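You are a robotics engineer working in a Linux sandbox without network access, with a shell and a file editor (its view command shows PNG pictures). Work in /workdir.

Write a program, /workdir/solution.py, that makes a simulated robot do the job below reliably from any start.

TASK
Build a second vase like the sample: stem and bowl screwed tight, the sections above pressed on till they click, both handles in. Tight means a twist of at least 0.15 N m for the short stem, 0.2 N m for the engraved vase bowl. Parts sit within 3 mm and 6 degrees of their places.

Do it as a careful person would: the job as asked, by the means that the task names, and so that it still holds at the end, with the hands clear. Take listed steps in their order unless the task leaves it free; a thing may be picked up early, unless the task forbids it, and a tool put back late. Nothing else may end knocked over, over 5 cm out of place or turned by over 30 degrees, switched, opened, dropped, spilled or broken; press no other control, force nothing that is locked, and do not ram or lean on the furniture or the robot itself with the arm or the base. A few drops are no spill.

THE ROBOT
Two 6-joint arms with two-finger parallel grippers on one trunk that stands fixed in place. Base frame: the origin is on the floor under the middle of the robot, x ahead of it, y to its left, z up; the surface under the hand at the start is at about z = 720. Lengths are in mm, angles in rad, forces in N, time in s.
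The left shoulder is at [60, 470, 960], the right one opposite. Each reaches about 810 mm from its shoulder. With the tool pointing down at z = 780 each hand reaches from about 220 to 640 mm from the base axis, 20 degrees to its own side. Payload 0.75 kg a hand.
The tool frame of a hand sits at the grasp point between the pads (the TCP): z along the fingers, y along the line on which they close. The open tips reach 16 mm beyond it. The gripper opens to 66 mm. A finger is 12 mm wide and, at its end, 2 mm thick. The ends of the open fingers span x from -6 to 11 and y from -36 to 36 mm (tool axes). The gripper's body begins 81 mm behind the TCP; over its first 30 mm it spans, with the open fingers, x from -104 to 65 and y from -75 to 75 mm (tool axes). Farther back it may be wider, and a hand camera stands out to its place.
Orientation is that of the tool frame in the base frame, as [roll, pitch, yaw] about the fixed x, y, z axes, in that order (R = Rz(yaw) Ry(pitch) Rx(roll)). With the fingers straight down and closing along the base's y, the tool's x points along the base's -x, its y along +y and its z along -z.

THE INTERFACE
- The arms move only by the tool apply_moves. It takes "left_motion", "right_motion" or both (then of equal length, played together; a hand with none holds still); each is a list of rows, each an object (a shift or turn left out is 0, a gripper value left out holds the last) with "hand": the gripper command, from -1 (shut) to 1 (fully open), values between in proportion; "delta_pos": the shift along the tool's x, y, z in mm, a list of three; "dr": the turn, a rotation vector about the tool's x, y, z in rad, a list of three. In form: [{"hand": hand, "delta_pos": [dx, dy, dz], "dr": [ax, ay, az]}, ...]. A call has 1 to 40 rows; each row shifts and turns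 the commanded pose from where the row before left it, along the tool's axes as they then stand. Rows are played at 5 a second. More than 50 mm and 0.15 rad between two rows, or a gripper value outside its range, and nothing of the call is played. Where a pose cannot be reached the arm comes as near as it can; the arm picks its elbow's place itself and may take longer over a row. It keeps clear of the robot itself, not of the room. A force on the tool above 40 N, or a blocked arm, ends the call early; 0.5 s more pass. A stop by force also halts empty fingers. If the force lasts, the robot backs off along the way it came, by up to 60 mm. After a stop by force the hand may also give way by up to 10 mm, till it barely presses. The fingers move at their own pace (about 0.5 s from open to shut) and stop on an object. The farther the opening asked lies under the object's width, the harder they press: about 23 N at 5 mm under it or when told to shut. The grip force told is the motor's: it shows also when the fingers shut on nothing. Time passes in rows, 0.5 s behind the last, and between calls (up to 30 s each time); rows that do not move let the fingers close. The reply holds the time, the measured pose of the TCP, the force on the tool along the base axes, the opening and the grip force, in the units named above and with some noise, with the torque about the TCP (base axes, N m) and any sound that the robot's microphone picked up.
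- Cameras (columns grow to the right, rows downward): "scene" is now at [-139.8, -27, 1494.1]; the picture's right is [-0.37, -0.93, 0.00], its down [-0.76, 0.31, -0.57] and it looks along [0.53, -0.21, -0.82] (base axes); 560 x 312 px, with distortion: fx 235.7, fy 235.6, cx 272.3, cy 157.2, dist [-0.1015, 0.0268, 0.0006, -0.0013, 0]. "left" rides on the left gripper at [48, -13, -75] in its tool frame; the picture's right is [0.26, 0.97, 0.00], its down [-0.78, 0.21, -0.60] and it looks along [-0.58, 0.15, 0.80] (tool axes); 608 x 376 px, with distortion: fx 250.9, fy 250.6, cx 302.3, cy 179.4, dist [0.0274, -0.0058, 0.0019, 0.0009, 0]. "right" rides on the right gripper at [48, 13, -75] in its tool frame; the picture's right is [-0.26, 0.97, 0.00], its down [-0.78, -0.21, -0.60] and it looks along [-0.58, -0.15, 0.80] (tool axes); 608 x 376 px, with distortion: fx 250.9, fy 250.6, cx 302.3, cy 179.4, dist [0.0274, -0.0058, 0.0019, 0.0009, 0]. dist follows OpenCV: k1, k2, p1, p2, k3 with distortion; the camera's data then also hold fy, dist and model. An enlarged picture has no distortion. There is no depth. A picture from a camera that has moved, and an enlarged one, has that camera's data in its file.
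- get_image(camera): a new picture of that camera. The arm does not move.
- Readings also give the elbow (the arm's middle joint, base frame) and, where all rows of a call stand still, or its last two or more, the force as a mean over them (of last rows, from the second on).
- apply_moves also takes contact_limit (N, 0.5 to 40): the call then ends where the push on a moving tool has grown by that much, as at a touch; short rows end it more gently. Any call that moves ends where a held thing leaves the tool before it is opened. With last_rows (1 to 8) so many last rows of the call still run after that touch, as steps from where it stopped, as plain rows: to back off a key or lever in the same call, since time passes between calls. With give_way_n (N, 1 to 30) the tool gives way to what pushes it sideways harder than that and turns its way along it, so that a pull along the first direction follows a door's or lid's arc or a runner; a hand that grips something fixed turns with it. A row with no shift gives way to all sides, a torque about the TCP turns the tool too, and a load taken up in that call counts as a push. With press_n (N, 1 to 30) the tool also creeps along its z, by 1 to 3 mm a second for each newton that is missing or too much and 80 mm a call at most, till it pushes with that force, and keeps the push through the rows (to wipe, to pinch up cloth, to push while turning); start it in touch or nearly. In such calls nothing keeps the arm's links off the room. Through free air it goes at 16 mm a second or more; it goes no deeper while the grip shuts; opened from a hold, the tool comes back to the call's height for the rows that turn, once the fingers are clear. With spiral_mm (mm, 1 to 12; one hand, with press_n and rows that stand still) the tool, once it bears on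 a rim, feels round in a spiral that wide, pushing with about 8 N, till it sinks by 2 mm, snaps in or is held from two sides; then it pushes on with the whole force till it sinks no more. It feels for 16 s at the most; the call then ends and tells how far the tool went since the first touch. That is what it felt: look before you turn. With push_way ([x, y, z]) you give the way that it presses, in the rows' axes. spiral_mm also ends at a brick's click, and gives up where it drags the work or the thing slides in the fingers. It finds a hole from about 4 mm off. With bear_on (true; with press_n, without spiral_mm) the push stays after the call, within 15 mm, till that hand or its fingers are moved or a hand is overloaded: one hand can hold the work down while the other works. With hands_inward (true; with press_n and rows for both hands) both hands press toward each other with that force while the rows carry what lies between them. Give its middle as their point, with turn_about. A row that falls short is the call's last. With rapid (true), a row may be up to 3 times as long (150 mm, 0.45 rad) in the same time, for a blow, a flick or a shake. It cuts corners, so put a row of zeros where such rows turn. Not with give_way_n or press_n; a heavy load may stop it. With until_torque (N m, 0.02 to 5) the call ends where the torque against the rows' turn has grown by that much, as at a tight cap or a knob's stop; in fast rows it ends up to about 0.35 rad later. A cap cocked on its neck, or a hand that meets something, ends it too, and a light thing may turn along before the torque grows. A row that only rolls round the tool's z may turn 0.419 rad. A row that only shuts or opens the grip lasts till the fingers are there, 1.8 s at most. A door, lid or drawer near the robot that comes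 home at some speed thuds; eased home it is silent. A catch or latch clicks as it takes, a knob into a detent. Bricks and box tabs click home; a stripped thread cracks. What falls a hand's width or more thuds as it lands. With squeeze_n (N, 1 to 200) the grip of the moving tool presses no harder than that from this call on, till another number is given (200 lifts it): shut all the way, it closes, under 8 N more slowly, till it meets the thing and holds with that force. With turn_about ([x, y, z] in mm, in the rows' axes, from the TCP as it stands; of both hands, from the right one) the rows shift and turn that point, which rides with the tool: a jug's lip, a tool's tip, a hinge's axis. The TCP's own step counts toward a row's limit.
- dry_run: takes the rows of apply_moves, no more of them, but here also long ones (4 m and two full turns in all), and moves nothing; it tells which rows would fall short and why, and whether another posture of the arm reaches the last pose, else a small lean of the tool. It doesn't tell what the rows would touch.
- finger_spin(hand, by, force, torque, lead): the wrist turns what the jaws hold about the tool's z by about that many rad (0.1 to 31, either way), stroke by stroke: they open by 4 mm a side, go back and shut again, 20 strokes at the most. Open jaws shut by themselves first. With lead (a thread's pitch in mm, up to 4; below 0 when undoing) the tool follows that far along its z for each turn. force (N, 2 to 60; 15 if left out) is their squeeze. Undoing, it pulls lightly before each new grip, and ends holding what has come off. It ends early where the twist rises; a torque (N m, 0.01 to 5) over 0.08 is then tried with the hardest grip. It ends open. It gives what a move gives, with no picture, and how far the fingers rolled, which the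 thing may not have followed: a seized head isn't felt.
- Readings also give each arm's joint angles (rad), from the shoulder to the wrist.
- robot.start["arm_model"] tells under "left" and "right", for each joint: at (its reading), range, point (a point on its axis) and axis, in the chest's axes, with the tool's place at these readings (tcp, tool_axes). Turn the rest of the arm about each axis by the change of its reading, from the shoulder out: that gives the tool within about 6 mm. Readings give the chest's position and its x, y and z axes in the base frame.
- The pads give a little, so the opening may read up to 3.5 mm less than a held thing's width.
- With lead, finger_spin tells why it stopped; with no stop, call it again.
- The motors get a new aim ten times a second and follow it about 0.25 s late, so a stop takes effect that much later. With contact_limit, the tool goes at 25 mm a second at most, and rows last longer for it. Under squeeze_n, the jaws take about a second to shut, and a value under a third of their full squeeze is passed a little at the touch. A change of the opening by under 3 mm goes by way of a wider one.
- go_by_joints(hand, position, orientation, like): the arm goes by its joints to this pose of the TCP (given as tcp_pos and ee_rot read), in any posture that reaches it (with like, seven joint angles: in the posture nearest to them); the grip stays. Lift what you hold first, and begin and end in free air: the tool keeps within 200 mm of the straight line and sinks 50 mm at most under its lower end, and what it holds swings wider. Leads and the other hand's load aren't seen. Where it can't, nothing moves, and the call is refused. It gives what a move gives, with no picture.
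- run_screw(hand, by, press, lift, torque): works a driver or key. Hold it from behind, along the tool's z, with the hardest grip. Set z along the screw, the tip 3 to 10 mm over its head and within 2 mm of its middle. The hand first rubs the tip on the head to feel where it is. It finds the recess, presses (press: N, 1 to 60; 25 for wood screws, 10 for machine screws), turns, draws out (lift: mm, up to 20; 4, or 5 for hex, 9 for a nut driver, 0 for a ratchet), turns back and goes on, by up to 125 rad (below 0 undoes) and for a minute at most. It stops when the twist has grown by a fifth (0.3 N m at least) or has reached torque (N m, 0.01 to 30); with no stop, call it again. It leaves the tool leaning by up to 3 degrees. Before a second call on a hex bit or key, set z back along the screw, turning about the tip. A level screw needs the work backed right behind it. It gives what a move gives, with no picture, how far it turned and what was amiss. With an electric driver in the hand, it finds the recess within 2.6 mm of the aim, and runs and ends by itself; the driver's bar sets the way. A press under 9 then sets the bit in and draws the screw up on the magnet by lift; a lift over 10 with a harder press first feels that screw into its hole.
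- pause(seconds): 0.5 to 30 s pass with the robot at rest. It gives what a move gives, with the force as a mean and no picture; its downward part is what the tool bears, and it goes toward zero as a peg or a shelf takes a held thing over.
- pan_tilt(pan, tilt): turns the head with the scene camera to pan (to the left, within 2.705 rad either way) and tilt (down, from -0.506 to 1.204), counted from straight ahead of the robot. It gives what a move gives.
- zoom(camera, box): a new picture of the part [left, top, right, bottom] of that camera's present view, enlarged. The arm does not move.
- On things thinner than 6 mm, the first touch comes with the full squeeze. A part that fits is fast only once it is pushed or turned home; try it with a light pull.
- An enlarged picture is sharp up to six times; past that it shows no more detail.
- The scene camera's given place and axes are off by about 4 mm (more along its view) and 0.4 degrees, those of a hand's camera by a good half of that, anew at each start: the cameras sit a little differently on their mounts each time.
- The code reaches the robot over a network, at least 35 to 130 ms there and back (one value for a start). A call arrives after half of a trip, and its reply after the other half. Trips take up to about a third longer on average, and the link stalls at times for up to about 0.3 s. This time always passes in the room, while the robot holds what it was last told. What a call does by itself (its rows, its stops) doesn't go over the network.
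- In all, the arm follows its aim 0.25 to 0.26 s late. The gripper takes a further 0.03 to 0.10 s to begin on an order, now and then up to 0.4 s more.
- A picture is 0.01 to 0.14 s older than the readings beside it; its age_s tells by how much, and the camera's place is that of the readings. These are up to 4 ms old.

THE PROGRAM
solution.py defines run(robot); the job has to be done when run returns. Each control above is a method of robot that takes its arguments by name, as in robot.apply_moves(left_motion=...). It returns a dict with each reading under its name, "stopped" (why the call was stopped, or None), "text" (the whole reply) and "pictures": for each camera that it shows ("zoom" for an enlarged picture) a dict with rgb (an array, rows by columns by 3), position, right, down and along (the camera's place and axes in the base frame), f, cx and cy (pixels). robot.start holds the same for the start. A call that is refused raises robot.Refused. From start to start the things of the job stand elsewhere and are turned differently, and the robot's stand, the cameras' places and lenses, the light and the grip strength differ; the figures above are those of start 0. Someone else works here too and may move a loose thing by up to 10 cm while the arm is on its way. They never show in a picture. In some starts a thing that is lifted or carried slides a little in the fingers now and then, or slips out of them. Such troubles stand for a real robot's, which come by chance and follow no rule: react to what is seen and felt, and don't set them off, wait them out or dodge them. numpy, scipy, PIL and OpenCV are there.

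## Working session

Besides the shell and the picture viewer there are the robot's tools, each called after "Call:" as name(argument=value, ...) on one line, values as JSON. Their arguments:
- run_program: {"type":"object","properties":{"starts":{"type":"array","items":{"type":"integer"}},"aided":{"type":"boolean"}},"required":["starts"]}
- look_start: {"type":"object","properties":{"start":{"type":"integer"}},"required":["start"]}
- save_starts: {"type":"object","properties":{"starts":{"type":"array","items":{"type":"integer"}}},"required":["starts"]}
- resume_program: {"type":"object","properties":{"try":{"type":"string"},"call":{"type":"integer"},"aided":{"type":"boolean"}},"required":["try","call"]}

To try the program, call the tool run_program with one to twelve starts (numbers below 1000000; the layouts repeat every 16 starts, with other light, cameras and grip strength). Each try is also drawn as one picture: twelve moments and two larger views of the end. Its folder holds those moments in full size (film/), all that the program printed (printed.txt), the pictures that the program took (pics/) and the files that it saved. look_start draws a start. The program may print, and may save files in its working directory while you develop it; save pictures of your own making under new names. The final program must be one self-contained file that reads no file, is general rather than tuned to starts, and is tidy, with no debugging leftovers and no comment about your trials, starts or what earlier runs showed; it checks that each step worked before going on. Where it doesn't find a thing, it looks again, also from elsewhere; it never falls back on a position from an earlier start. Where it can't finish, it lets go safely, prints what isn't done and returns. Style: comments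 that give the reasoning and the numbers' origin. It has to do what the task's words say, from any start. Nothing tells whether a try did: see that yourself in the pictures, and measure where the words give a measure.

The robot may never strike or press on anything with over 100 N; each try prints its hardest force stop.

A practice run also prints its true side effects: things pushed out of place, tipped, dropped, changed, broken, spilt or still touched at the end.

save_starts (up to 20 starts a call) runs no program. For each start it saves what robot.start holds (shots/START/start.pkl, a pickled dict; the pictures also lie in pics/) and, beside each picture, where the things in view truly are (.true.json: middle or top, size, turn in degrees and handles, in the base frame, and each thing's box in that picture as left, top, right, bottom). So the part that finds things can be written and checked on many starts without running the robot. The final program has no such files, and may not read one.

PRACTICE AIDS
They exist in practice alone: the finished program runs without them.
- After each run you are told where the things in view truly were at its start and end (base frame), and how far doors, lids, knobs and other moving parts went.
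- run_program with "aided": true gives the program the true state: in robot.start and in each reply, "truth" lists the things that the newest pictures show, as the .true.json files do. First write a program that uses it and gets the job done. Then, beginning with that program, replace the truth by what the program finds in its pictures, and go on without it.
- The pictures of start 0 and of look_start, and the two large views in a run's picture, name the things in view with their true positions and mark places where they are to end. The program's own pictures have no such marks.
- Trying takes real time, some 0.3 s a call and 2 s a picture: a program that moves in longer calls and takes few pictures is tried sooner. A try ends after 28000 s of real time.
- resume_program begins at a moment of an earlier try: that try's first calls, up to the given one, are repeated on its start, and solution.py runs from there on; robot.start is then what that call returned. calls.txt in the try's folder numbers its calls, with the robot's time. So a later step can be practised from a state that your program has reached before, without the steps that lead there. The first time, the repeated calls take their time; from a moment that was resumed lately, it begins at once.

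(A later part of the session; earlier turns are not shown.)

Call:
run_program(starts=[1,2,3,4,6,7,8,9,10,11,13,14], aided=true)

```text
start 1: the program ran to its end; ended at 228 s after 96 calls; force stops 0; side effects: none; picture: runs/029_start1/film.png
truly, at the start (base frame, mm): vase foot middle [375.0, -125.0, 741.0], turned 25.0 degrees; black foot bead middle [597.0, -67.0, 725.0], turned -107.0 degrees; scroll handle middle [436.0, -258.0, 773.0], turned -94.0 degrees; scroll handle middle [380.0, -254.0, 773.0], turned -94.0 degrees; short stem middle [462.0, 48.0, 740.0], turned -71.0 degrees; engraved vase bowl middle [562.0, -201.0, 748.0], turned 84.0 degrees; copper band middle [386.0, 24.0, 731.0], turned -52.0 degrees; lugged shoulder middle [405.0, 253.0, 745.0], turned 40.0 degrees; copper collar middle [531.0, 121.0, 730.0], turned 89.0 degrees; black neck middle [438.0, 173.0, 741.0], turned -13.0 degrees; round knop middle [358.0, -329.0, 734.0], turned -109.0 degrees; fluted mouth middle [481.0, -71.0, 743.0], turned 156.0 degrees; sample vase middle [555.0, -315.0, 864.0], turned -90.0 degrees; handle block middle [409.0, -249.0, 732.0], turned -4.0 degrees; sample sign middle [475.0, -335.0, 733.0], turned -90.0 degrees; spanner middle [670.0, 100.0, 725.0], turned -85.0 degrees
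truly, at the end (base frame, mm): vase foot middle [292.0, -33.0, 741.0], turned -78.0 degrees; black foot bead middle [597.0, -67.0, 725.0], turned -107.0 degrees; scroll handle middle [436.0, -258.0, 773.0], turned -94.0 degrees; scroll handle middle [380.0, -254.0, 773.0], turned -94.0 degrees; short stem middle [462.0, 48.0, 740.0], turned -71.0 degrees; engraved vase bowl middle [562.0, -201.0, 748.0], turned 84.0 degrees; copper band middle [386.0, 24.0, 731.0], turned -52.0 degrees; lugged shoulder middle [405.0, 253.0, 745.0], turned 40.0 degrees; copper collar middle [531.0, 121.0, 730.0], turned 89.0 degrees; black neck middle [438.0, 173.0, 741.0], turned -13.0 degrees; round knop middle [358.0, -329.0, 734.0], turned -109.0 degrees; fluted mouth middle [481.0, -71.0, 743.0], turned 156.0 degrees; sample vase middle [555.0, -315.0, 864.0], turned -90.0 degrees; sample sign middle [475.0, -335.0, 733.0], turned -90.0 degrees; handle block middle [409.0, -249.0, 732.0], turned -4.0 degrees
52 prepare () Trouble: there is no place for the foot
61 prepare () Trouble: there is no place for the foot
67 prepare () Trouble: there is no place for the foot
73 prepare () Trouble: there is no place for the foot
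79 prepare () Trouble: there is no place for the foot
85 prepare () Trouble: there is no place for the foot
Not done: prepare the site; put on the bead; put on the stem; screw the stem tight; put on the bowl; screw the bowl tight; put on the band; put on the shoulder; put on the collar; put on the neck; put on the knop; put on the mouth; put in the first handle; put in the second handle; put the block back; check the vase
  96  228 END real 349 cpu 41

start 2: the program ran to its end; ended at 1279 s after 713 calls; force stops 0; side effects: tv handle0 on the floor; picture: runs/029_start2/film.png
truly, at the start (base frame, mm): vase foot middle [522.0, 40.0, 741.0], turned -105.0 degrees; black foot bead middle [336.0, -266.0, 725.0], turned 67.0 degrees; scroll handle middle [439.0, -132.0, 773.0], turned -117.0 degrees; scroll handle middle [389.0, -107.0, 773.0], turned -117.0 degrees; short stem middle [407.0, 40.0, 740.0], turned -83.0 degrees; engraved vase bowl middle [532.0, -89.0, 748.0], turned -120.0 degrees; copper band middle [323.0, 73.0, 731.0], turned -84.0 degrees; lugged shoulder middle [374.0, 284.0, 745.0], turned 25.0 degrees; copper collar middle [436.0, -21.0, 730.0], turned -113.0 degrees; black neck middle [563.0, 345.0, 741.0], turned -119.0 degrees; round knop middle [463.0, 212.0, 734.0], turned -129.0 degrees; fluted mouth middle [321.0, 197.0, 743.0], turned -86.0 degrees; handle block middle [418.0, -113.0, 732.0], turned -27.0 degrees; sample vase middle [555.0, -215.0, 864.0], turned -90.0 degrees; sample sign middle [475.0, -235.0, 733.0], turned -90.0 degrees
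truly, at the end (base frame, mm): vase foot middle [330.0, 77.0, 741.0], turned 25.0 degrees; black foot bead middle [330.0, 77.0, 747.0], turned 37.0 degrees; scroll handle middle [297.0, 98.0, 905.0], turned 147.0 degrees; short stem middle [330.0, 77.0, 772.0], turned 46.0 degrees; engraved vase bowl middle [330.0, 77.0, 810.0], turned 151.0 degrees; copper band middle [330.0, 77.0, 843.0], turned -175.0 degrees; lugged shoulder middle [330.0, 77.0, 873.0], turned -33.0 degrees; copper collar middle [330.0, 77.0, 902.0], turned 173.0 degrees; black neck middle [330.0, 77.0, 927.0], turned 107.0 degrees; round knop middle [330.0, 77.0, 957.0], turned 30.0 degrees; fluted mouth middle [330.0, 77.0, 987.0], turned 65.0 degrees
259 add ('bowl',) Trouble: something is in the way of the right hand
The vase is built.
 713 1279 END real 1888 cpu 96

start 3: the program ran to its end; ended at 1207 s after 688 calls; force stops 0; side effects: none; picture: runs/029_start3/film.png
truly, at the start (base frame, mm): vase foot middle [514.0, 129.0, 741.0], turned -98.0 degrees; black foot bead middle [309.0, 87.0, 725.0], turned -171.0 degrees; scroll handle middle [357.0, -76.0, 773.0], turned -113.0 degrees; scroll handle middle [306.0, -54.0, 773.0], turned -113.0 degrees; short stem middle [265.0, 186.0, 740.0], turned -132.0 degrees; engraved vase bowl middle [326.0, -204.0, 748.0], turned -176.0 degrees; copper band middle [424.0, 104.0, 731.0], turned -172.0 degrees; lugged shoulder middle [387.0, 238.0, 745.0], turned 10.0 degrees; copper collar middle [516.0, 311.0, 730.0], turned 99.0 degrees; black neck middle [512.0, 57.0, 741.0], turned -65.0 degrees; round knop middle [437.0, 35.0, 734.0], turned -18.0 degrees; fluted mouth middle [357.0, 367.0, 743.0],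 turned -163.0 degrees; handle block middle [334.0, -59.0, 732.0], turned -23.0 degrees; sample vase middle [505.0, -165.0, 864.0], turned -90.0 degrees; spanner middle [620.0, 250.0, 725.0], turned -85.0 degrees; sample sign middle [425.0, -185.0, 733.0], turned -90.0 degrees
truly, at the end (base frame, mm): vase foot middle [285.0, 117.0, 741.0], turned -79.0 degrees; black foot bead middle [284.0, 117.0, 747.0], turned -132.0 degrees; scroll handle middle [293.0, 155.0, 905.0], turned 77.0 degrees; scroll handle middle [276.0, 79.0, 905.0], turned -103.0 degrees; short stem middle [285.0, 117.0, 772.0], turned -115.0 degrees; engraved vase bowl middle [285.0, 117.0, 810.0], turned -60.0 degrees; copper band middle [285.0, 117.0, 843.0], turned 6.0 degrees; lugged shoulder middle [285.0, 117.0, 873.0], turned 77.0 degrees; copper collar middle [285.0, 117.0, 902.0], turned -116.0 degrees; black neck middle [285.0, 117.0, 927.0], turned 111.0 degrees; round knop middle [285.0, 117.0, 956.0], turned 98.0 degrees; fluted mouth middle [285.0, 117.0, 986.0], turned -13.0 degrees
The vase is built.
 688 1207 END real 1852 cpu 96

start 4: the program ran to its end; ended at 1127 s after 617 calls; force stops 0; side effects: tv neck on the floor; picture: runs/029_start4/film.png
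truly, at the start (base frame, mm): vase foot middle [542.0, -60.0, 741.0], turned -98.0 degrees; black foot bead middle [369.0, -150.0, 725.0], turned 7.0 degrees; scroll handle middle [412.0, -259.0, 773.0], turned -68.0 degrees; scroll handle middle [360.0, -280.0, 773.0], turned -68.0 degrees; short stem middle [472.0, 12.0, 740.0], turned 69.0 degrees; engraved vase bowl middle [523.0, -163.0, 748.0], turned -157.0 degrees; copper band middle [460.0, 148.0, 731.0], turned -164.0 degrees; lugged shoulder middle [564.0, 64.0, 745.0], turned 175.0 degrees; copper collar middle [583.0, 153.0, 730.0], turned -131.0 degrees; black neck middle [342.0, 173.0, 741.0], turned 10.0 degrees; round knop middle [444.0, -105.0, 734.0], turned 89.0 degrees; fluted mouth middle [423.0, 284.0, 743.0], turned 82.0 degrees; handle block middle [384.0, -263.0, 732.0], turned 22.0 degrees; sample vase middle [555.0, -315.0, 864.0], turned -90.0 degrees; sample sign middle [475.0, -335.0, 733.0], turned -90.0 degrees
truly, at the end (base frame, mm): vase foot middle [366.0, 120.0, 741.0], turned 144.0 degrees; black foot bead middle [367.0, 120.0, 747.0], turned -23.0 degrees; scroll handle middle [412.0, -259.0, 773.0], turned -68.0 degrees; scroll handle middle [360.0, -280.0, 773.0], turned -68.0 degrees; short stem middle [366.0, 120.0, 772.0], turned -116.0 degrees; engraved vase bowl middle [366.0, 120.0, 810.0], turned 128.0 degrees; copper band middle [366.0, 120.0, 843.0], turned 175.0 degrees; lugged shoulder middle [366.0, 120.0, 873.0], turned 60.0 degrees; copper collar middle [366.0, 120.0, 902.0], turned -159.0 degrees; round knop middle [444.0, -105.0, 734.0], turned 89.0 degrees; fluted mouth middle [423.0, 284.0, 743.0], turned 82.0 degrees; sample vase middle [555.0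, -315.0, 864.0], turned -90.0 degrees; handle block middle [384.0, -263.0, 732.0], turned 22.0 degrees; sample sign middle [475.0, -335.0, 733.0], turned -90.0 degrees
47 prepare () Trouble: something is in the way of the right hand
543 add ('neck',) Trouble: something is in the way of the left hand
562 add ('neck',) Trouble: the pictures do not show the vase and its part where they should be
581 add ('neck',) Trouble: the pictures do not show the vase and its part where they should be
600 add ('neck',) Trouble: the pictures do not show the vase and its part where they should be
Trouble: the left arm stopped: stopped in row 39 (left hand): the held thing left the tool; the commanded pose is now the measured one
616 add ('neck',) Trouble: the neck is not where it was
Not done: put on the neck; put on the knop; put on the mouth; put in the first handle; put in the second handle; put the block back; check the vase
 617 1127 END real 1723 cpu 80

start 6: the program ran to its end; ended at 1090 s after 391 calls; force stops 0; side effects: none; picture: runs/029_start6/film.png
truly, at the start (base frame, mm): vase foot middle [422.0, -29.0, 741.0], turned -85.0 degrees; black foot bead middle [399.0, -195.0, 725.0], turned -94.0 degrees; scroll handle middle [322.0, -221.0, 773.0], turned -76.0 degrees; scroll handle middle [267.0, -235.0, 773.0], turned -76.0 degrees; short stem middle [283.0, 6.0, 740.0], turned -4.0 degrees; engraved vase bowl middle [420.0, -127.0, 748.0], turned 86.0 degrees; copper band middle [312.0, -127.0, 731.0], turned 6.0 degrees; lugged shoulder middle [381.0, 164.0, 745.0], turned 25.0 degrees; copper collar middle [319.0, -50.0, 730.0], turned 99.0 degrees; black neck middle [389.0, 39.0, 741.0], turned -113.0 degrees; round knop middle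 [224.0, -67.0, 734.0], turned -141.0 degrees; fluted mouth middle [276.0, 149.0, 743.0], turned 166.0 degrees; sample vase middle [455.0, -315.0, 864.0], turned -90.0 degrees; handle block middle [293.0, -221.0, 732.0], turned 14.0 degrees; sample sign middle [375.0, -335.0, 733.0], turned -90.0 degrees; spanner middle [570.0, 100.0, 725.0], turned -85.0 degrees
truly, at the end (base frame, mm): vase foot middle [285.0, 105.0, 741.0], turned -53.0 degrees; black foot bead middle [285.0, 105.0, 747.0], turned 115.0 degrees; scroll handle middle [322.0, -221.0, 773.0], turned -76.0 degrees; scroll handle middle [267.0, -235.0, 773.0], turned -76.0 degrees; short stem middle [370.0, 60.0, 733.0], turned 167.0 degrees; engraved vase bowl middle [420.0, -127.0, 748.0], turned 86.0 degrees; copper band middle [312.0, -127.0, 731.0], turned 6.0 degrees; lugged shoulder middle [381.0, 164.0, 745.0], turned 25.0 degrees; copper collar middle [319.0, -50.0, 730.0], turned 99.0 degrees; black neck middle [389.0, 39.0, 741.0], turned -115.0 degrees; round knop middle [224.0, -67.0, 734.0], turned -141.0 degrees; fluted mouth middle [297.0, 231.0, 743.0], turned 178.0 degrees; sample vase middle [455.0, -315.0, 864.0], turned -90.0 degrees; sample sign middle [375.0, -335.0, 733.0], turned -90.0 degrees; empty sachet middle [512.0, 552.0, 721.0], its own corners [[512.0, 591.0, 722.0], [504.0, 510.0, 721.0], [549.0, 560.0, 720.0], [549.0, 560.0, 720.0]], 100% lying open; handle block middle [293.0, -221.0, 732.0], turned 14.0 degrees
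172 add ('stem',) Trouble: the left arm stopped: stopped in row 11 (left hand): the held thing left the tool; the commanded pose is now the measured one
Trouble: cannot find: stem
250 add ('stem',) Trouble: the stem is not where it was
Trouble: cannot find: stem
Trouble: cannot find: stem
Trouble: cannot find: stem
Not done: put on the stem; screw the stem tight; put on the bowl; screw the bowl tight; put on the band; put on the shoulder; put on the collar; put on the neck; put on the knop; put on the mouth; put in the first handle; put in the second handle; put the block back; check the vase
 391 1090 END real 1234 cpu 84

start 7: the program ran to its end; ended at 2024 s after 1020 calls; force stops 0; side effects: tv block on the floor; tv handle0 on the floor; picture: runs/029_start7/film.png
truly, at the start (base frame, mm): vase foot middle [397.0, 107.0, 741.0], turned 58.0 degrees; black foot bead middle [490.0, 86.0, 725.0], turned 131.0 degrees; scroll handle middle [345.0, -68.0, 773.0], turned -101.0 degrees; scroll handle middle [290.0, -58.0, 773.0], turned -101.0 degrees; short stem middle [263.0, 46.0, 740.0], turned -37.0 degrees; engraved vase bowl middle [465.0, -10.0, 748.0], turned -42.0 degrees; copper band middle [279.0, 235.0, 731.0], turned 143.0 degrees; lugged shoulder middle [382.0, 458.0, 745.0], turned 88.0 degrees; copper collar middle [330.0, 356.0, 730.0], turned 100.0 degrees; black neck middle [425.0, 195.0, 741.0], turned -110.0 degrees; round knop middle [286.0, 106.0, 734.0], turned -37.0 degrees; fluted mouth middle [414.0, 284.0, 743.0], turned 3.0 degrees; sample vase middle [455.0, -165.0, 864.0], turned -90.0 degrees; handle block middle [319.0, -56.0, 732.0], turned -11.0 degrees; sample sign middle [375.0, -185.0, 733.0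], turned -90.0 degrees; spanner middle [570.0, 250.0, 725.0], turned -85.0 degrees
truly, at the end (base frame, mm): vase foot middle [346.0, 98.0, 741.0], turned 115.0 degrees; black foot bead middle [346.0, 97.0, 747.0], turned -157.0 degrees; scroll handle middle [412.0, -401.0, 5.0], turned -173.0 degrees; scroll handle middle [363.0, 133.0, 905.0], turned 65.0 degrees; short stem middle [346.0, 98.0, 772.0], turned -4.0 degrees; engraved vase bowl middle [346.0, 98.0, 810.0], turned 96.0 degrees; copper band middle [346.0, 98.0, 843.0], turned -45.0 degrees; lugged shoulder middle [346.0, 98.0, 873.0], turned -115.0 degrees; copper collar middle [346.0, 98.0, 902.0], turned -115.0 degrees; black neck middle [346.0, 98.0, 927.0], turned 36.0 degrees; round knop middle [346.0, 98.0, 956.0], turned 87.0 degrees; fluted mouth middle [346.0, 98.0, 986.0], turned 155.0 degrees
truly, parts that move: vice screw bar turns from 0 (shut) to 200 (open) degrees: 0 at the start, 0 to 0 on the way, 0 at the end
603 add_handle (1,) Trouble: the pictures do not show the vase and its part where they should be
718 add_handle (1,) Trouble: the part does not come to rest over its place
Trouble: cannot find: block
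912 add_handle (2,) Trouble: the hand gets at no handle
935 add_handle (2,) Trouble: the hand gets at no handle
Trouble: cannot find: block
1007 add_handle (2,) Trouble: the hand gets at no handle
1014 add_handle (2,) Trouble: the hand gets at no handle
1020 add_handle (2,) Trouble: the hand gets at no handle
Not done: put in the second handle; put the block back; check the vase
1020 2021 END real 3234 cpu 177

start 8: the program ran to its end; ended at 1256 s after 710 calls; force stops 0; side effects: none; picture: runs/029_start8/film.png
truly, at the start (base frame, mm): vase foot middle [487.0, 88.0, 741.0], turned 175.0 degrees; black foot bead middle [445.0, -11.0, 725.0], turned 63.0 degrees; scroll handle middle [400.0, -97.0, 773.0], turned -89.0 degrees; scroll handle middle [344.0, -99.0, 773.0], turned -89.0 degrees; short stem middle [318.0, 49.0, 740.0], turned 122.0 degrees; engraved vase bowl middle [580.0, 238.0, 748.0], turned 124.0 degrees; copper band middle [377.0, 254.0, 731.0], turned -149.0 degrees; lugged shoulder middle [464.0, 341.0, 745.0], turned 2.0 degrees; copper collar middle [507.0, 253.0, 730.0], turned 3.0 degrees; black neck middle [558.0, 313.0, 741.0], turned -14.0 degrees; round knop middle [412.0, 135.0, 734.0], turned -158.0 degrees; fluted mouth middle [447.0, 442.0, 743.0], turned -94.0 degrees; handle block middle [372.0, -91.0, 732.0], turned 1.0 degrees; sample vase middle [555.0, -165.0, 864.0], turned -90.0 degrees; spanner middle [670.0, 250.0, 725.0], turned -85.0 degrees; sample sign middle [475.0, -185.0, 733.0], turned -90.0 degrees
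truly, at the end (base frame, mm): vase foot middle [333.0, 86.0, 741.0], turned -161.0 degrees; black foot bead middle [333.0, 86.0, 747.0], turned 95.0 degrees; scroll handle middle [350.0, 122.0, 905.0], turned 66.0 degrees; scroll handle middle [317.0, 51.0, 905.0], turned -114.0 degrees; short stem middle [333.0, 86.0, 772.0], turned 178.0 degrees; engraved vase bowl middle [333.0, 86.0, 810.0], turned 178.0 degrees; copper band middle [333.0, 86.0, 843.0], turned 13.0 degrees; lugged shoulder middle [333.0, 86.0, 873.0], turned 66.0 degrees; copper collar middle [333.0, 86.0, 902.0], turned 168.0 degrees; black neck middle [333.0, 86.0, 927.0], turned 129.0 degrees; round knop middle [333.0, 86.0, 956.0], turned -40.0 degrees; fluted mouth middle [333.0, 86.0, 986.0], turned 21.0 degrees
489 add ('neck',) Trouble: something is in the way of the left hand
The vase is built.
 710 1256 END real 1904 cpu 92

start 9: the program ran to its end; ended at 1335 s after 749 calls; force stops 0; side effects: none; picture: runs/029_start9/film.png
truly, at the start (base frame, mm): vase foot middle [492.0, -8.0, 741.0], turned -171.0 degrees; black foot bead middle [347.0, 34.0, 725.0], turned -19.0 degrees; scroll handle middle [406.0, -139.0, 773.0], turned -76.0 degrees; scroll handle middle [351.0, -153.0, 773.0], turned -76.0 degrees; short stem middle [338.0, 100.0, 740.0], turned 7.0 degrees; engraved vase bowl middle [581.0, -91.0, 748.0], turned -170.0 degrees; copper band middle [562.0, 97.0, 731.0], turned -146.0 degrees; lugged shoulder middle [462.0, 230.0, 745.0], turned 137.0 degrees; copper collar middle [395.0, 110.0, 730.0], turned 171.0 degrees; black neck middle [508.0, 368.0, 741.0], turned 54.0 degrees; round knop middle [405.0, 52.0, 734.0], turned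 80.0 degrees; fluted mouth middle [401.0, 331.0, 743.0], turned 122.0 degrees; handle block middle [377.0, -140.0, 732.0], turned 14.0 degrees; sample vase middle [555.0, -215.0, 864.0], turned -90.0 degrees; sample sign middle [475.0, -235.0, 733.0], turned -90.0 degrees; spanner middle [670.0, 200.0, 725.0], turned -85.0 degrees
truly, at the end (base frame, mm): vase foot middle [367.0, 114.0, 741.0], turned -105.0 degrees; black foot bead middle [367.0, 113.0, 747.0], turned 62.0 degrees; scroll handle middle [385.0, 148.0, 905.0], turned 64.0 degrees; scroll handle middle [350.0, 79.0, 905.0], turned -116.0 degrees; short stem middle [367.0, 114.0, 772.0], turned 24.0 degrees; engraved vase bowl middle [367.0, 114.0, 810.0], turned 38.0 degrees; copper band middle [367.0, 114.0, 843.0], turned 30.0 degrees; lugged shoulder middle [367.0, 114.0, 873.0], turned -116.0 degrees; copper collar middle [367.0, 114.0, 902.0], turned -4.0 degrees; black neck middle [367.0, 114.0, 927.0], turned -153.0 degrees; round knop middle [367.0, 114.0, 956.0], turned -122.0 degrees; fluted mouth middle [367.0, 114.0, 986.0], turned -72.0 degrees
483 add ('collar',) Trouble: the left arm stopped: stopped in row 9 (left hand): the held thing left the tool; the commanded pose is now the measured one
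The vase is built.
 749 1334 END real 1933 cpu 92

start 10: the program ran to its end; ended at 1520 s after 807 calls; force stops 0; side effects: none; picture: runs/029_start10/film.png
truly, at the start (base frame, mm): vase foot middle [437.0, 90.0, 741.0], turned 53.0 degrees; black foot bead middle [239.0, 37.0, 725.0], turned 172.0 degrees; scroll handle middle [292.0, -97.0, 773.0], turned -82.0 degrees; scroll handle middle [237.0, -105.0, 773.0], turned -82.0 degrees; short stem middle [401.0, 187.0, 740.0], turned 153.0 degrees; engraved vase bowl middle [407.0, -30.0, 748.0], turned -25.0 degrees; copper band middle [282.0, 256.0, 731.0], turned 8.0 degrees; lugged shoulder middle [462.0, 316.0, 745.0], turned 24.0 degrees; copper collar middle [328.0, 141.0, 730.0], turned 117.0 degrees; black neck middle [253.0, 186.0, 741.0], turned -65.0 degrees; round knop middle [305.0, 52.0, 734.0], turned -128.0 degrees; fluted mouth middle [365.0, 432.0, 743.0], turned -55.0 degrees; sample vase middle [455.0, -165.0, 864.0], turned -90.0 degrees; handle block middle [264.0, -94.0, 732.0], turned 8.0 degrees; sample sign middle [375.0, -185.0, 733.0], turned -90.0 degrees; spanner middle [570.0, 250.0, 725.0], turned -85.0 degrees
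truly, at the end (base frame, mm): vase foot middle [308.0, 73.0, 741.0], turned 108.0 degrees; black foot bead middle [309.0, 72.0, 747.0], turned 134.0 degrees; scroll handle middle [324.0, 108.0, 905.0], turned 66.0 degrees; scroll handle middle [292.0, 37.0, 905.0], turned -114.0 degrees; short stem middle [308.0, 73.0, 772.0], turned 171.0 degrees; engraved vase bowl middle [308.0, 73.0, 810.0], turned 78.0 degrees; copper band middle [308.0, 73.0, 843.0], turned -159.0 degrees; lugged shoulder middle [308.0, 73.0, 873.0], turned -114.0 degrees; copper collar middle [308.0, 73.0, 902.0], turned -22.0 degrees; black neck middle [308.0, 73.0, 927.0], turned 23.0 degrees; round knop middle [308.0, 73.0, 956.0], turned 63.0 degrees; fluted mouth middle [308.0, 73.0, 986.0], turned 66.0 degrees
426 add ('shoulder',) Trouble: the left arm stopped: stopped in row 14 (left hand): the held thing left the tool; the commanded pose is now the measured one
526 add ('neck',) Trouble: something is in the way of the left hand
760 add_handle (2,) Trouble: the part does not come to rest over its place
The vase is built.
 807 1520 END real 2304 cpu 116

start 11: the program ran to its end; ended at 1790 s after 723 calls; force stops 0; side effects: tv collar on the floor; picture: runs/029_start11/film.png
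truly, at the start (base frame, mm): vase foot middle [489.0, 54.0, 741.0], turned 155.0 degrees; black foot bead middle [419.0, -56.0, 725.0], turned 16.0 degrees; scroll handle middle [473.0, -171.0, 773.0], turned -101.0 degrees; scroll handle middle [419.0, -160.0, 773.0], turned -101.0 degrees; short stem middle [364.0, 46.0, 740.0], turned 151.0 degrees; engraved vase bowl middle [337.0, -75.0, 748.0], turned -80.0 degrees; copper band middle [321.0, 170.0, 731.0], turned -178.0 degrees; lugged shoulder middle [342.0, 297.0, 745.0], turned 166.0 degrees; copper collar middle [488.0, 253.0, 730.0], turned 162.0 degrees; black neck middle [425.0, 292.0, 741.0], turned -142.0 degrees; round knop middle [485.0, -60.0, 734.0], turned 23.0 degrees; fluted mouth middle [436.0, 182.0, 743.0], turned 166.0 degrees; spanner middle [620.0, 150.0, 725.0], turned -85.0 degrees; sample vase middle [505.0, -265.0, 864.0], turned -90.0 degrees; handle block middle [447.0, -158.0, 732.0], turned -11.0 degrees; dot punch middle [764.0, 230.0, 789.0], turned -90.0 degrees
truly, at the end (base frame, mm): vase foot middle [339.0, 131.0, 741.0], turned 0.0 degrees; black foot bead middle [339.0, 131.0, 747.0], turned 85.0 degrees; scroll handle middle [473.0, -171.0, 773.0], turned -101.0 degrees; scroll handle middle [419.0, -160.0, 773.0], turned -101.0 degrees; short stem middle [339.0, 131.0, 772.0], turned -38.0 degrees; engraved vase bowl middle [339.0, 131.0, 810.0], turned -165.0 degrees; copper band middle [339.0, 131.0, 843.0], turned -167.0 degrees; lugged shoulder middle [339.0, 131.0, 873.0], turned 65.0 degrees; copper collar middle [281.0, 541.0, 10.0], turned 162.0 degrees; black neck middle [425.0, 292.0, 741.0], turned -142.0 degrees; round knop middle [485.0, -60.0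, 734.0], turned 23.0 degrees; fluted mouth middle [436.0, 182.0, 743.0], turned 166.0 degrees; sample vase middle [505.0, -265.0, 864.0], turned -90.0 degrees; sample sign middle [425.0, -285.0, 733.0], turned -90.0 degrees
truly, parts that move: vice screw bar turns from 0 (shut) to 200 (open) degrees: 0 at the start, 0 to 0 on the way, 0 at the end
471 add ('collar',) Trouble: the left arm stopped: stopped in row 26 (left hand): the held thing left the tool; the commanded pose is now the measured one
Trouble: cannot find: collar
Trouble: cannot find: collar
Trouble: cannot find: collar
Trouble: cannot find: collar
Trouble: cannot find: collar
Not done: put on the collar; put on the neck; put on the knop; put on the mouth; put in the first handle; put in the second handle; put the block back; check the vase
 723 1790 END real 2266 cpu 93

start 13: the program ran to its end; ended at 1455 s after 842 calls; force stops 0; side effects: none; picture: runs/029_start13/film.png
truly, at the start (base frame, mm): vase foot middle [367.0, -48.0, 741.0], turned -113.0 degrees; black foot bead middle [429.0, 76.0, 725.0], turned 122.0 degrees; scroll handle middle [306.0, -264.0, 773.0], turned -80.0 degrees; scroll handle middle [251.0, -274.0, 773.0], turned -80.0 degrees; short stem middle [456.0, -20.0, 740.0], turned -84.0 degrees; engraved vase bowl middle [331.0, -150.0, 748.0], turned -150.0 degrees; copper band middle [332.0, 89.0, 731.0], turned -20.0 degrees; lugged shoulder middle [281.0, 264.0, 745.0], turned -110.0 degrees; copper collar middle [493.0, 65.0, 730.0], turned 6.0 degrees; black neck middle [387.0, 222.0, 741.0], turned -61.0 degrees; round knop middle [297.0, 169.0, 734.0], turned -2.0 degrees; fluted mouth middle [270.0, -33.0, 743.0], turned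 34.0 degrees; sample vase middle [455.0, -315.0, 864.0], turned -90.0 degrees; spanner middle [570.0, 100.0, 725.0], turned -85.0 degrees; handle block middle [278.0, -262.0, 732.0], turned 10.0 degrees; dot punch middle [714.0, 180.0, 789.0], turned -90.0 degrees
truly, at the end (base frame, mm): vase foot middle [319.0, 73.0, 741.0], turned -54.0 degrees; black foot bead middle [318.0, 73.0, 747.0], turned 161.0 degrees; scroll handle middle [335.0, 109.0, 905.0], turned 65.0 degrees; scroll handle middle [302.0, 38.0, 905.0], turned -115.0 degrees; short stem middle [319.0, 73.0, 772.0], turned -35.0 degrees; engraved vase bowl middle [319.0, 73.0, 810.0], turned 0.0 degrees; copper band middle [319.0, 73.0, 843.0], turned 160.0 degrees; lugged shoulder middle [319.0, 73.0, 873.0], turned -115.0 degrees; copper collar middle [319.0, 73.0, 902.0], turned 166.0 degrees; black neck middle [319.0, 73.0, 927.0], turned 104.0 degrees; round knop middle [319.0, 73.0, 956.0], turned 51.0 degrees; fluted mouth middle [319.0, 73.0, 986.0], turned -69.0 degrees; sample vase middle [455.0, -315.0, 864.0], turned -90.0 degrees; sample sign middle [375.0, -335.0, 733.0], turned -90.0 degrees; handle block middle [279.0, -259.0, 732.0], turned 10.0 degrees; empty sachet middle [512.0, 552.0, 721.0], its own corners [[512.0, 591.0, 722.0], [504.0, 510.0, 721.0], [549.0, 560.0, 720.0], [549.0, 560.0, 720.0]], 100% lying open
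The vase is built.
 842 1454 END real 2087 cpu 93

start 14: the program ran to its end; ended at 1264 s after 356 calls; force stops 0; side effects: none; picture: runs/029_start14/film.png
truly, at the start (base frame, mm): vase foot middle [224.0, 352.0, 741.0], turned -133.0 degrees; black foot bead middle [228.0, 208.0, 725.0], turned -105.0 degrees; scroll handle middle [364.0, -135.0, 773.0], turned -83.0 degrees; scroll handle middle [309.0, -142.0, 773.0], turned -83.0 degrees; short stem middle [405.0, 102.0, 740.0], turned -105.0 degrees; engraved vase bowl middle [429.0, 20.0, 748.0], turned 156.0 degrees; copper band middle [314.0, 214.0, 731.0], turned -174.0 degrees; lugged shoulder middle [259.0, -7.0, 745.0], turned 17.0 degrees; copper collar middle [480.0, 131.0, 730.0], turned -8.0 degrees; black neck middle [353.0, -6.0, 741.0], turned -164.0 degrees; round knop middle [448.0, -168.0, 734.0], turned 113.0 degrees; fluted mouth middle [398.0, 192.0, 743.0], turned -93.0 degrees; handle block middle [336.0, -131.0, 732.0], turned 7.0 degrees; sample vase middle [455.0, -265.0, 864.0], turned -90.0 degrees; sample sign middle [375.0, -285.0, 733.0], turned -90.0 degrees; spanner middle [570.0, 150.0, 725.0], turned -85.0 degrees
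truly, at the end (base frame, mm): vase foot middle [311.0, 103.0, 741.0], turned -14.0 degrees; black foot bead middle [228.0, 208.0, 725.0], turned -105.0 degrees; scroll handle middle [364.0, -135.0, 773.0], turned -83.0 degrees; scroll handle middle [309.0, -142.0, 773.0], turned -83.0 degrees; short stem middle [405.0, 102.0, 740.0], turned -105.0 degrees; engraved vase bowl middle [429.0, 20.0, 748.0], turned 156.0 degrees; copper band middle [314.0, 214.0, 731.0], turned -174.0 degrees; lugged shoulder middle [360.0, 302.0, 745.0], turned -61.0 degrees; copper collar middle [480.0, 131.0, 730.0], turned -8.0 degrees; black neck middle [353.0, -6.0, 741.0], turned -164.0 degrees; round knop middle [448.0, -168.0, 734.0], turned 113.0 degrees; fluted mouth middle [398.0, 192.0, 743.0], turned -93.0 degrees; sample vase middle [455.0, -265.0, 864.0], turned -90.0 degrees; sample sign middle [375.0, -285.0, 733.0], turned -90.0 degrees; empty sachet middle [511.0, 602.0, 721.0], its own corners [[512.0, 641.0, 722.0], [504.0, 560.0, 721.0], [549.0, 610.0, 720.0], [549.0, 610.0, 720.0]], 100% lying open
116 add ('bead',) Trouble: the bead is not where it was
147 add ('bead',) Trouble: the bead is not where it was
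Trouble: cannot find: bead
Trouble: cannot find: bead
Trouble: cannot find: bead
355 add ('bead',) Trouble: the bead is not where it was
Not done: put on the bead; put on the stem; screw the stem tight; put on the bowl; screw the bowl tight; put on the band; put on the shoulder; put on the collar; put on the neck; put on the knop; put on the mouth; put in the first handle; put in the second handle; put the block back; check the vase
 356 1264 END real 1365 cpu 84
```

```bash
cd /workdir; echo == 1; awk '$1>=40 && $1<=62' runs/029_start1/log.txt | cut -c1-200; echo == 2; awk '($1>=250 && $1<=275) || $1>=590' runs/029_start2/log.txt | cut -c1-190
```

```text
== 1
  40  128    learn left 6 offs [ 0.1  0.3 -0.   0.3 -3.  -2.2] base [-5.3 -5.4  1. ] res [0.4 0.5 0.3 1.  0.7 0.5]
  40  128    learn right 6 offs [-0.   0.3 -0.2  0.3  1.2  2.3] base [ 6.1 -8.2  5. ] res [0.3 0.6 0.8 1.1 0.2 0.2]
  40  128    errors sample [  2.6 -11.2] block [ 1.6 -9.8] sign [  0.8 -10. ] bead [ 2.6 -9.5] neck [ 2.6 -8.6] collar [ 2.3 -8.5] stem [ 2.4 -8.4] band [ 2.5 -8.8] bowl [ 2.3 -9.8] knop [  1.2 -10. ]
  40  128 STEP 1 prepare the site real 203
  40  128    site [391.59 118.1  720.  ] from [ 377.   -133.94  721.05]
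  40  128   take foot right lean 0.60 cost 1.8
  43  148    confirm foot True match 0.65 moved [ 0.6 -2.1 -0.4] err [  2.6 -11. ]
  47  154       settle 4 calls [0.03 4.26 1.33] [-0.  -0.1  0.4]
  50  159       lower 20.8 [-0.44 -0.73  0.43] F [-3.1 -3.9  1.1]
  51  160       close gap 7.1 of 7.0 hold [25.89  0.37 33.82]
  52  162  TROUBLE there is no place for the foot put < put < move < prepare < logged
  52  162  RECOVER
  61  180    confirm sample True match 0.60 moved [ 0.3  0.4 -0.5] err [  2.9 -10.9]
  61  180    confirm block True match 0.75 moved [-0.   0.3 -0.2] err [ 1.6 -9.5]
  61  180    confirm sign True match 1.02 moved [ 0.1 -0.1 -0.4] err [  0.9 -10. ]
  61  180    confirm bead True match 0.89 moved [ 0.2  0.2 -0.1] err [ 2.7 -9.3]
  61  180    confirm neck True match 0.91 moved [-0.6  0.1  0.2] err [ 2.  -8.5]
  61  180    confirm collar True match 0.88 moved [-0.2  0.1  0. ] err [ 2.1 -8.3]
  61  180    confirm stem True match 0.90 moved [-0.1  0.3  0.1] err [ 2.3 -8.1]
  61  180    confirm band True match 0.81 moved [0.  0.2 0.2] err [ 2.6 -8.6]
  61  180    confirm bowl True match 0.78 moved [ 0.3  0.1 -0.3] err [ 2.6 -9.6]
  61  180    confirm knop True match 0.77 moved [ 0.1  0.  -0.1] err [  1.4 -10. ]
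  61  180    confirm shoulder True match 0.61 moved [-0.3  0.1  0.5] err [ 2.5 -7.4]
  61  180    confirm mouth True match 0.58 moved [-0.3  0.3 -0.2] err [ 2.  -9.2]
  61  180  TROUBLE there is no place for the foot put < put < move < prepare < logged
  61  180  RECOVER
== 2
 250  522     observe first vase 443:0.90 top 248:0.90 fing 0.52 part 710:0.93 slid [-0.1  0.1  0. ] vase [-0.3 -0.4  1.4] cam [-0.6 -1.8  0.3] rel [ 0.43 -1.94] z 75.1 tilt 0.8
 255  528       settle 5 calls [ 0.25  0.11 -1.46] [ 0.4 -0.1 -0.1]
 257  528     observe  vase 432:0.88 top 256:0.91 fing 0.52 part 752:0.93 slid [ 0.1  0.  -0. ] vase [-0.  -0.2  0.4] cam [-0.8 -1.8  1.3] rel [-0.35 -0.03] z 75.1 tilt 0.3
 259  532       lower 9.0 [-0.06  3.19  5.54] F [1.2 2.1 5. ]
 259  532  TROUBLE something is in the way of the right hand lower < lower < insert < add < logged
 259  532  RECOVER
 270  558    confirm sample True match 0.63 moved [-0.3  0.4  0.6] err [-0.7 -0.9]
 270  558    confirm block True match 0.68 moved [-0.4  0.3  0.7] err [-2.7 -0.4]
 270  558    confirm sign True match 1.05 moved [-0.1 -0.   0.1] err [-4.3  0.3]
 270  558    confirm knop True match 0.81 moved [ 0.   0.1 -0. ] err [-0.8  0.3]
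 270  558    confirm neck True match 0.82 moved [-0.2 -0.   0.1] err [-1.6  0.4]
 270  558    confirm foot True match 0.76 moved [-0.   0.3 -1.8] err [-2.4 -0.1]
 270  558    confirm band True match 0.86 moved [-0.  -1.1 -1.2] err [-1.1  0.7]
 270  558    confirm collar True match 0.75 moved [-0.1  0.1  0.1] err [-1.6  0.3]
 270  558    confirm shoulder True match 0.73 moved [ 0.  -0.2  0.3] err [-1.3  1.3]
 270  558    confirm mouth True match 0.50 moved [-1.2 -1.2  0.3] err [-2.3  0.5]
 273  584    watch left True moved far 238 slope 0.42
 274  584       regard 0.89 [ 1.83 -0.18 -0.75] [ 0.2  2.3 -0. ]
 590 1063       close gap 7.1 of 7.3 hold [36.48  0.89 79.05]
 597 1092    watch left True moved far 240 slope 0.30
 598 1092       regard 0.94 [-1.87 -0.4   0.46] [ 0.  -3.9  0.2]
 601 1095     observe first vase 699:0.93 top 0:0.00 fing 0.40 part 239:0.85 slid [ 0.7 -0.  -0.4] vase [ 1.6  0.9 -1. ] cam [-1.  -0.3  0.4] rel [-3.43 -2.55] z 167.3 tilt 3.8
 603 1098       settle 2 calls [-0.27 -0.14 -2.41] [ 0.  -0.  -0.3]
 605 1098     observe  vase 664:0.92 top 0:0.00 fing 0.41 part 237:0.86 slid [-0.  -0.   0.3] vase [0.5 0.3 0.1] cam [-0.5 -0.   0.4] rel [-0.13 -0.03] z 160.2 tilt 0.1
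 609 1105       lower 15.9 [-0.43 -0.41  0.12] F [ 0.1 -0.2  0.4]
 611 1105     observe  vase 715:0.93 top 0:0.00 fing 0.43 part 221:0.90 slid [ 0.5  0.1 -0.5] vase [-0.5 -0.5  0.4] cam [-1.1 -0.9  0.6] rel [-0.04 -0.18] z 144.2 tilt 0.1
 614 1112 STEP 14 put in the second handle real 1692
 619 1139    watch right True moved far 239 slope 0.13
 622 1140     observe first vase 689:0.82 top 37:0.62 fing 0.79 vase [-2.1 -1.1  0.6] cam [-1.6  1.   1.3] rel [-0.1  -0.25] z 244.6 tilt 0.6
 626 1145       settle 4 calls [ 0.32  0.39 -1.05] [ 0.   0.2 -0.2]
 628 1147       lower 8.1 [-0.17 -0.26  0.16] F [ 3.  -3.7  0.9]
 629 1149       close gap 53.7 of 52.1 hold [  4.4    2.5  297.51]
 630 1154 # apply_moves heard: pop
 630 1154       orbit 3.2 [-7.43 -4.    1.01] F [ 1.5 -1.6  1.9] tz 0.06 gap 53.7
 634 1159   take handle right lean 0.52 cost 0.5
 636 1163    confirm block True match 0.56 moved [ 0.4  1.7 -0.1] err [-2.3 -0.2]
 641 1169       settle 5 calls [-0.33  0.64 -0.57] [ 0.   0.2 -0. ]
 644 1173       lower 16.6 [-0.12  1.36 -0.5 ] F [0.  0.1 1.4]
 645 1174       close gap 6.9 of 7.3 hold [37.43  1.04 78.83]
 652 1204    watch left True moved far 239 slope 0.29
 653 1204       regard 0.92 [-0.97  0.01  0.65] [-0.3 -2.7  0.3]
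 656 1207     observe first vase 703:0.70 top 56:0.07 fing 0.48 part 242:0.93 slid [ 0.4  0.2 -1.2] vase [ 0.4  1.7 -0.8] cam [-0.8 -0.4  0.1] rel [-2.1  -2.48] z 168.9 tilt 1.2
 670 1223       settle 14 calls [-0.13 -0.01 -1.4 ] [-0.1  0.4 -0.2]
 672 1223     observe  vase 684:0.70 top 55:0.05 fing 0.48 part 249:0.86 slid [-0.  -0.1  0.1] vase [-0.5 -0.2  0. ] cam [-0.5 -0.9  0.2] rel [0.81 0.17] z 159.4 tilt 0.4
 683 1234       settle 11 calls [0.12 0.3  0.53] [ 0.  -0.  -0.1]
 685 1234     observe  vase 679:0.70 top 52:0.12 fing 0.46 part 249:0.87 slid [ 0.  -0.1  0. ] vase [-0.4  0.3  0.3] cam [-0.6 -0.9  0.4] rel [ 0.35 -0.61] z 157.4 tilt 0.2
 699 1249       settle 14 calls [-0.11  0.17 -2.23] [ 0.1  0.  -0.2]
 701 1249     observe  vase 685:0.71 top 51:0.14 fing 0.47 part 247:0.88 slid [-0.1 -0.1 -0.2] vase [ 0.1  0.2 -0.3] cam [-1.  -0.6  0.2] rel [ 0.02 -0.43] z 161.0 tilt 0.3
 704 1255       lower 16.7 [-0.64  0.24 -0.41] F [-0.1 -1.3  0.8]
 706 1255     observe  vase 755:0.72 top 53:0.09 fing 0.53 part 174:0.93 slid [ 0.4  0.1 -0.2] vase [ 0.6 -0.7  0.7] cam [-0.7 -1.1  0.8] rel [-1.53 -0.1 ] z 143.2 tilt 0.2
 708 1259 # apply_moves heard: thud
 709 1261 STEP 15 put the block back real 1872
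 709 1261 STEP 16 check the vase real 1872
 713 1279    confirm foot True match 0.36 moved [-1.1  0.1 -0.6] err [-3.1 -0. ]
 713 1279 END real 1888 cpu 96
```

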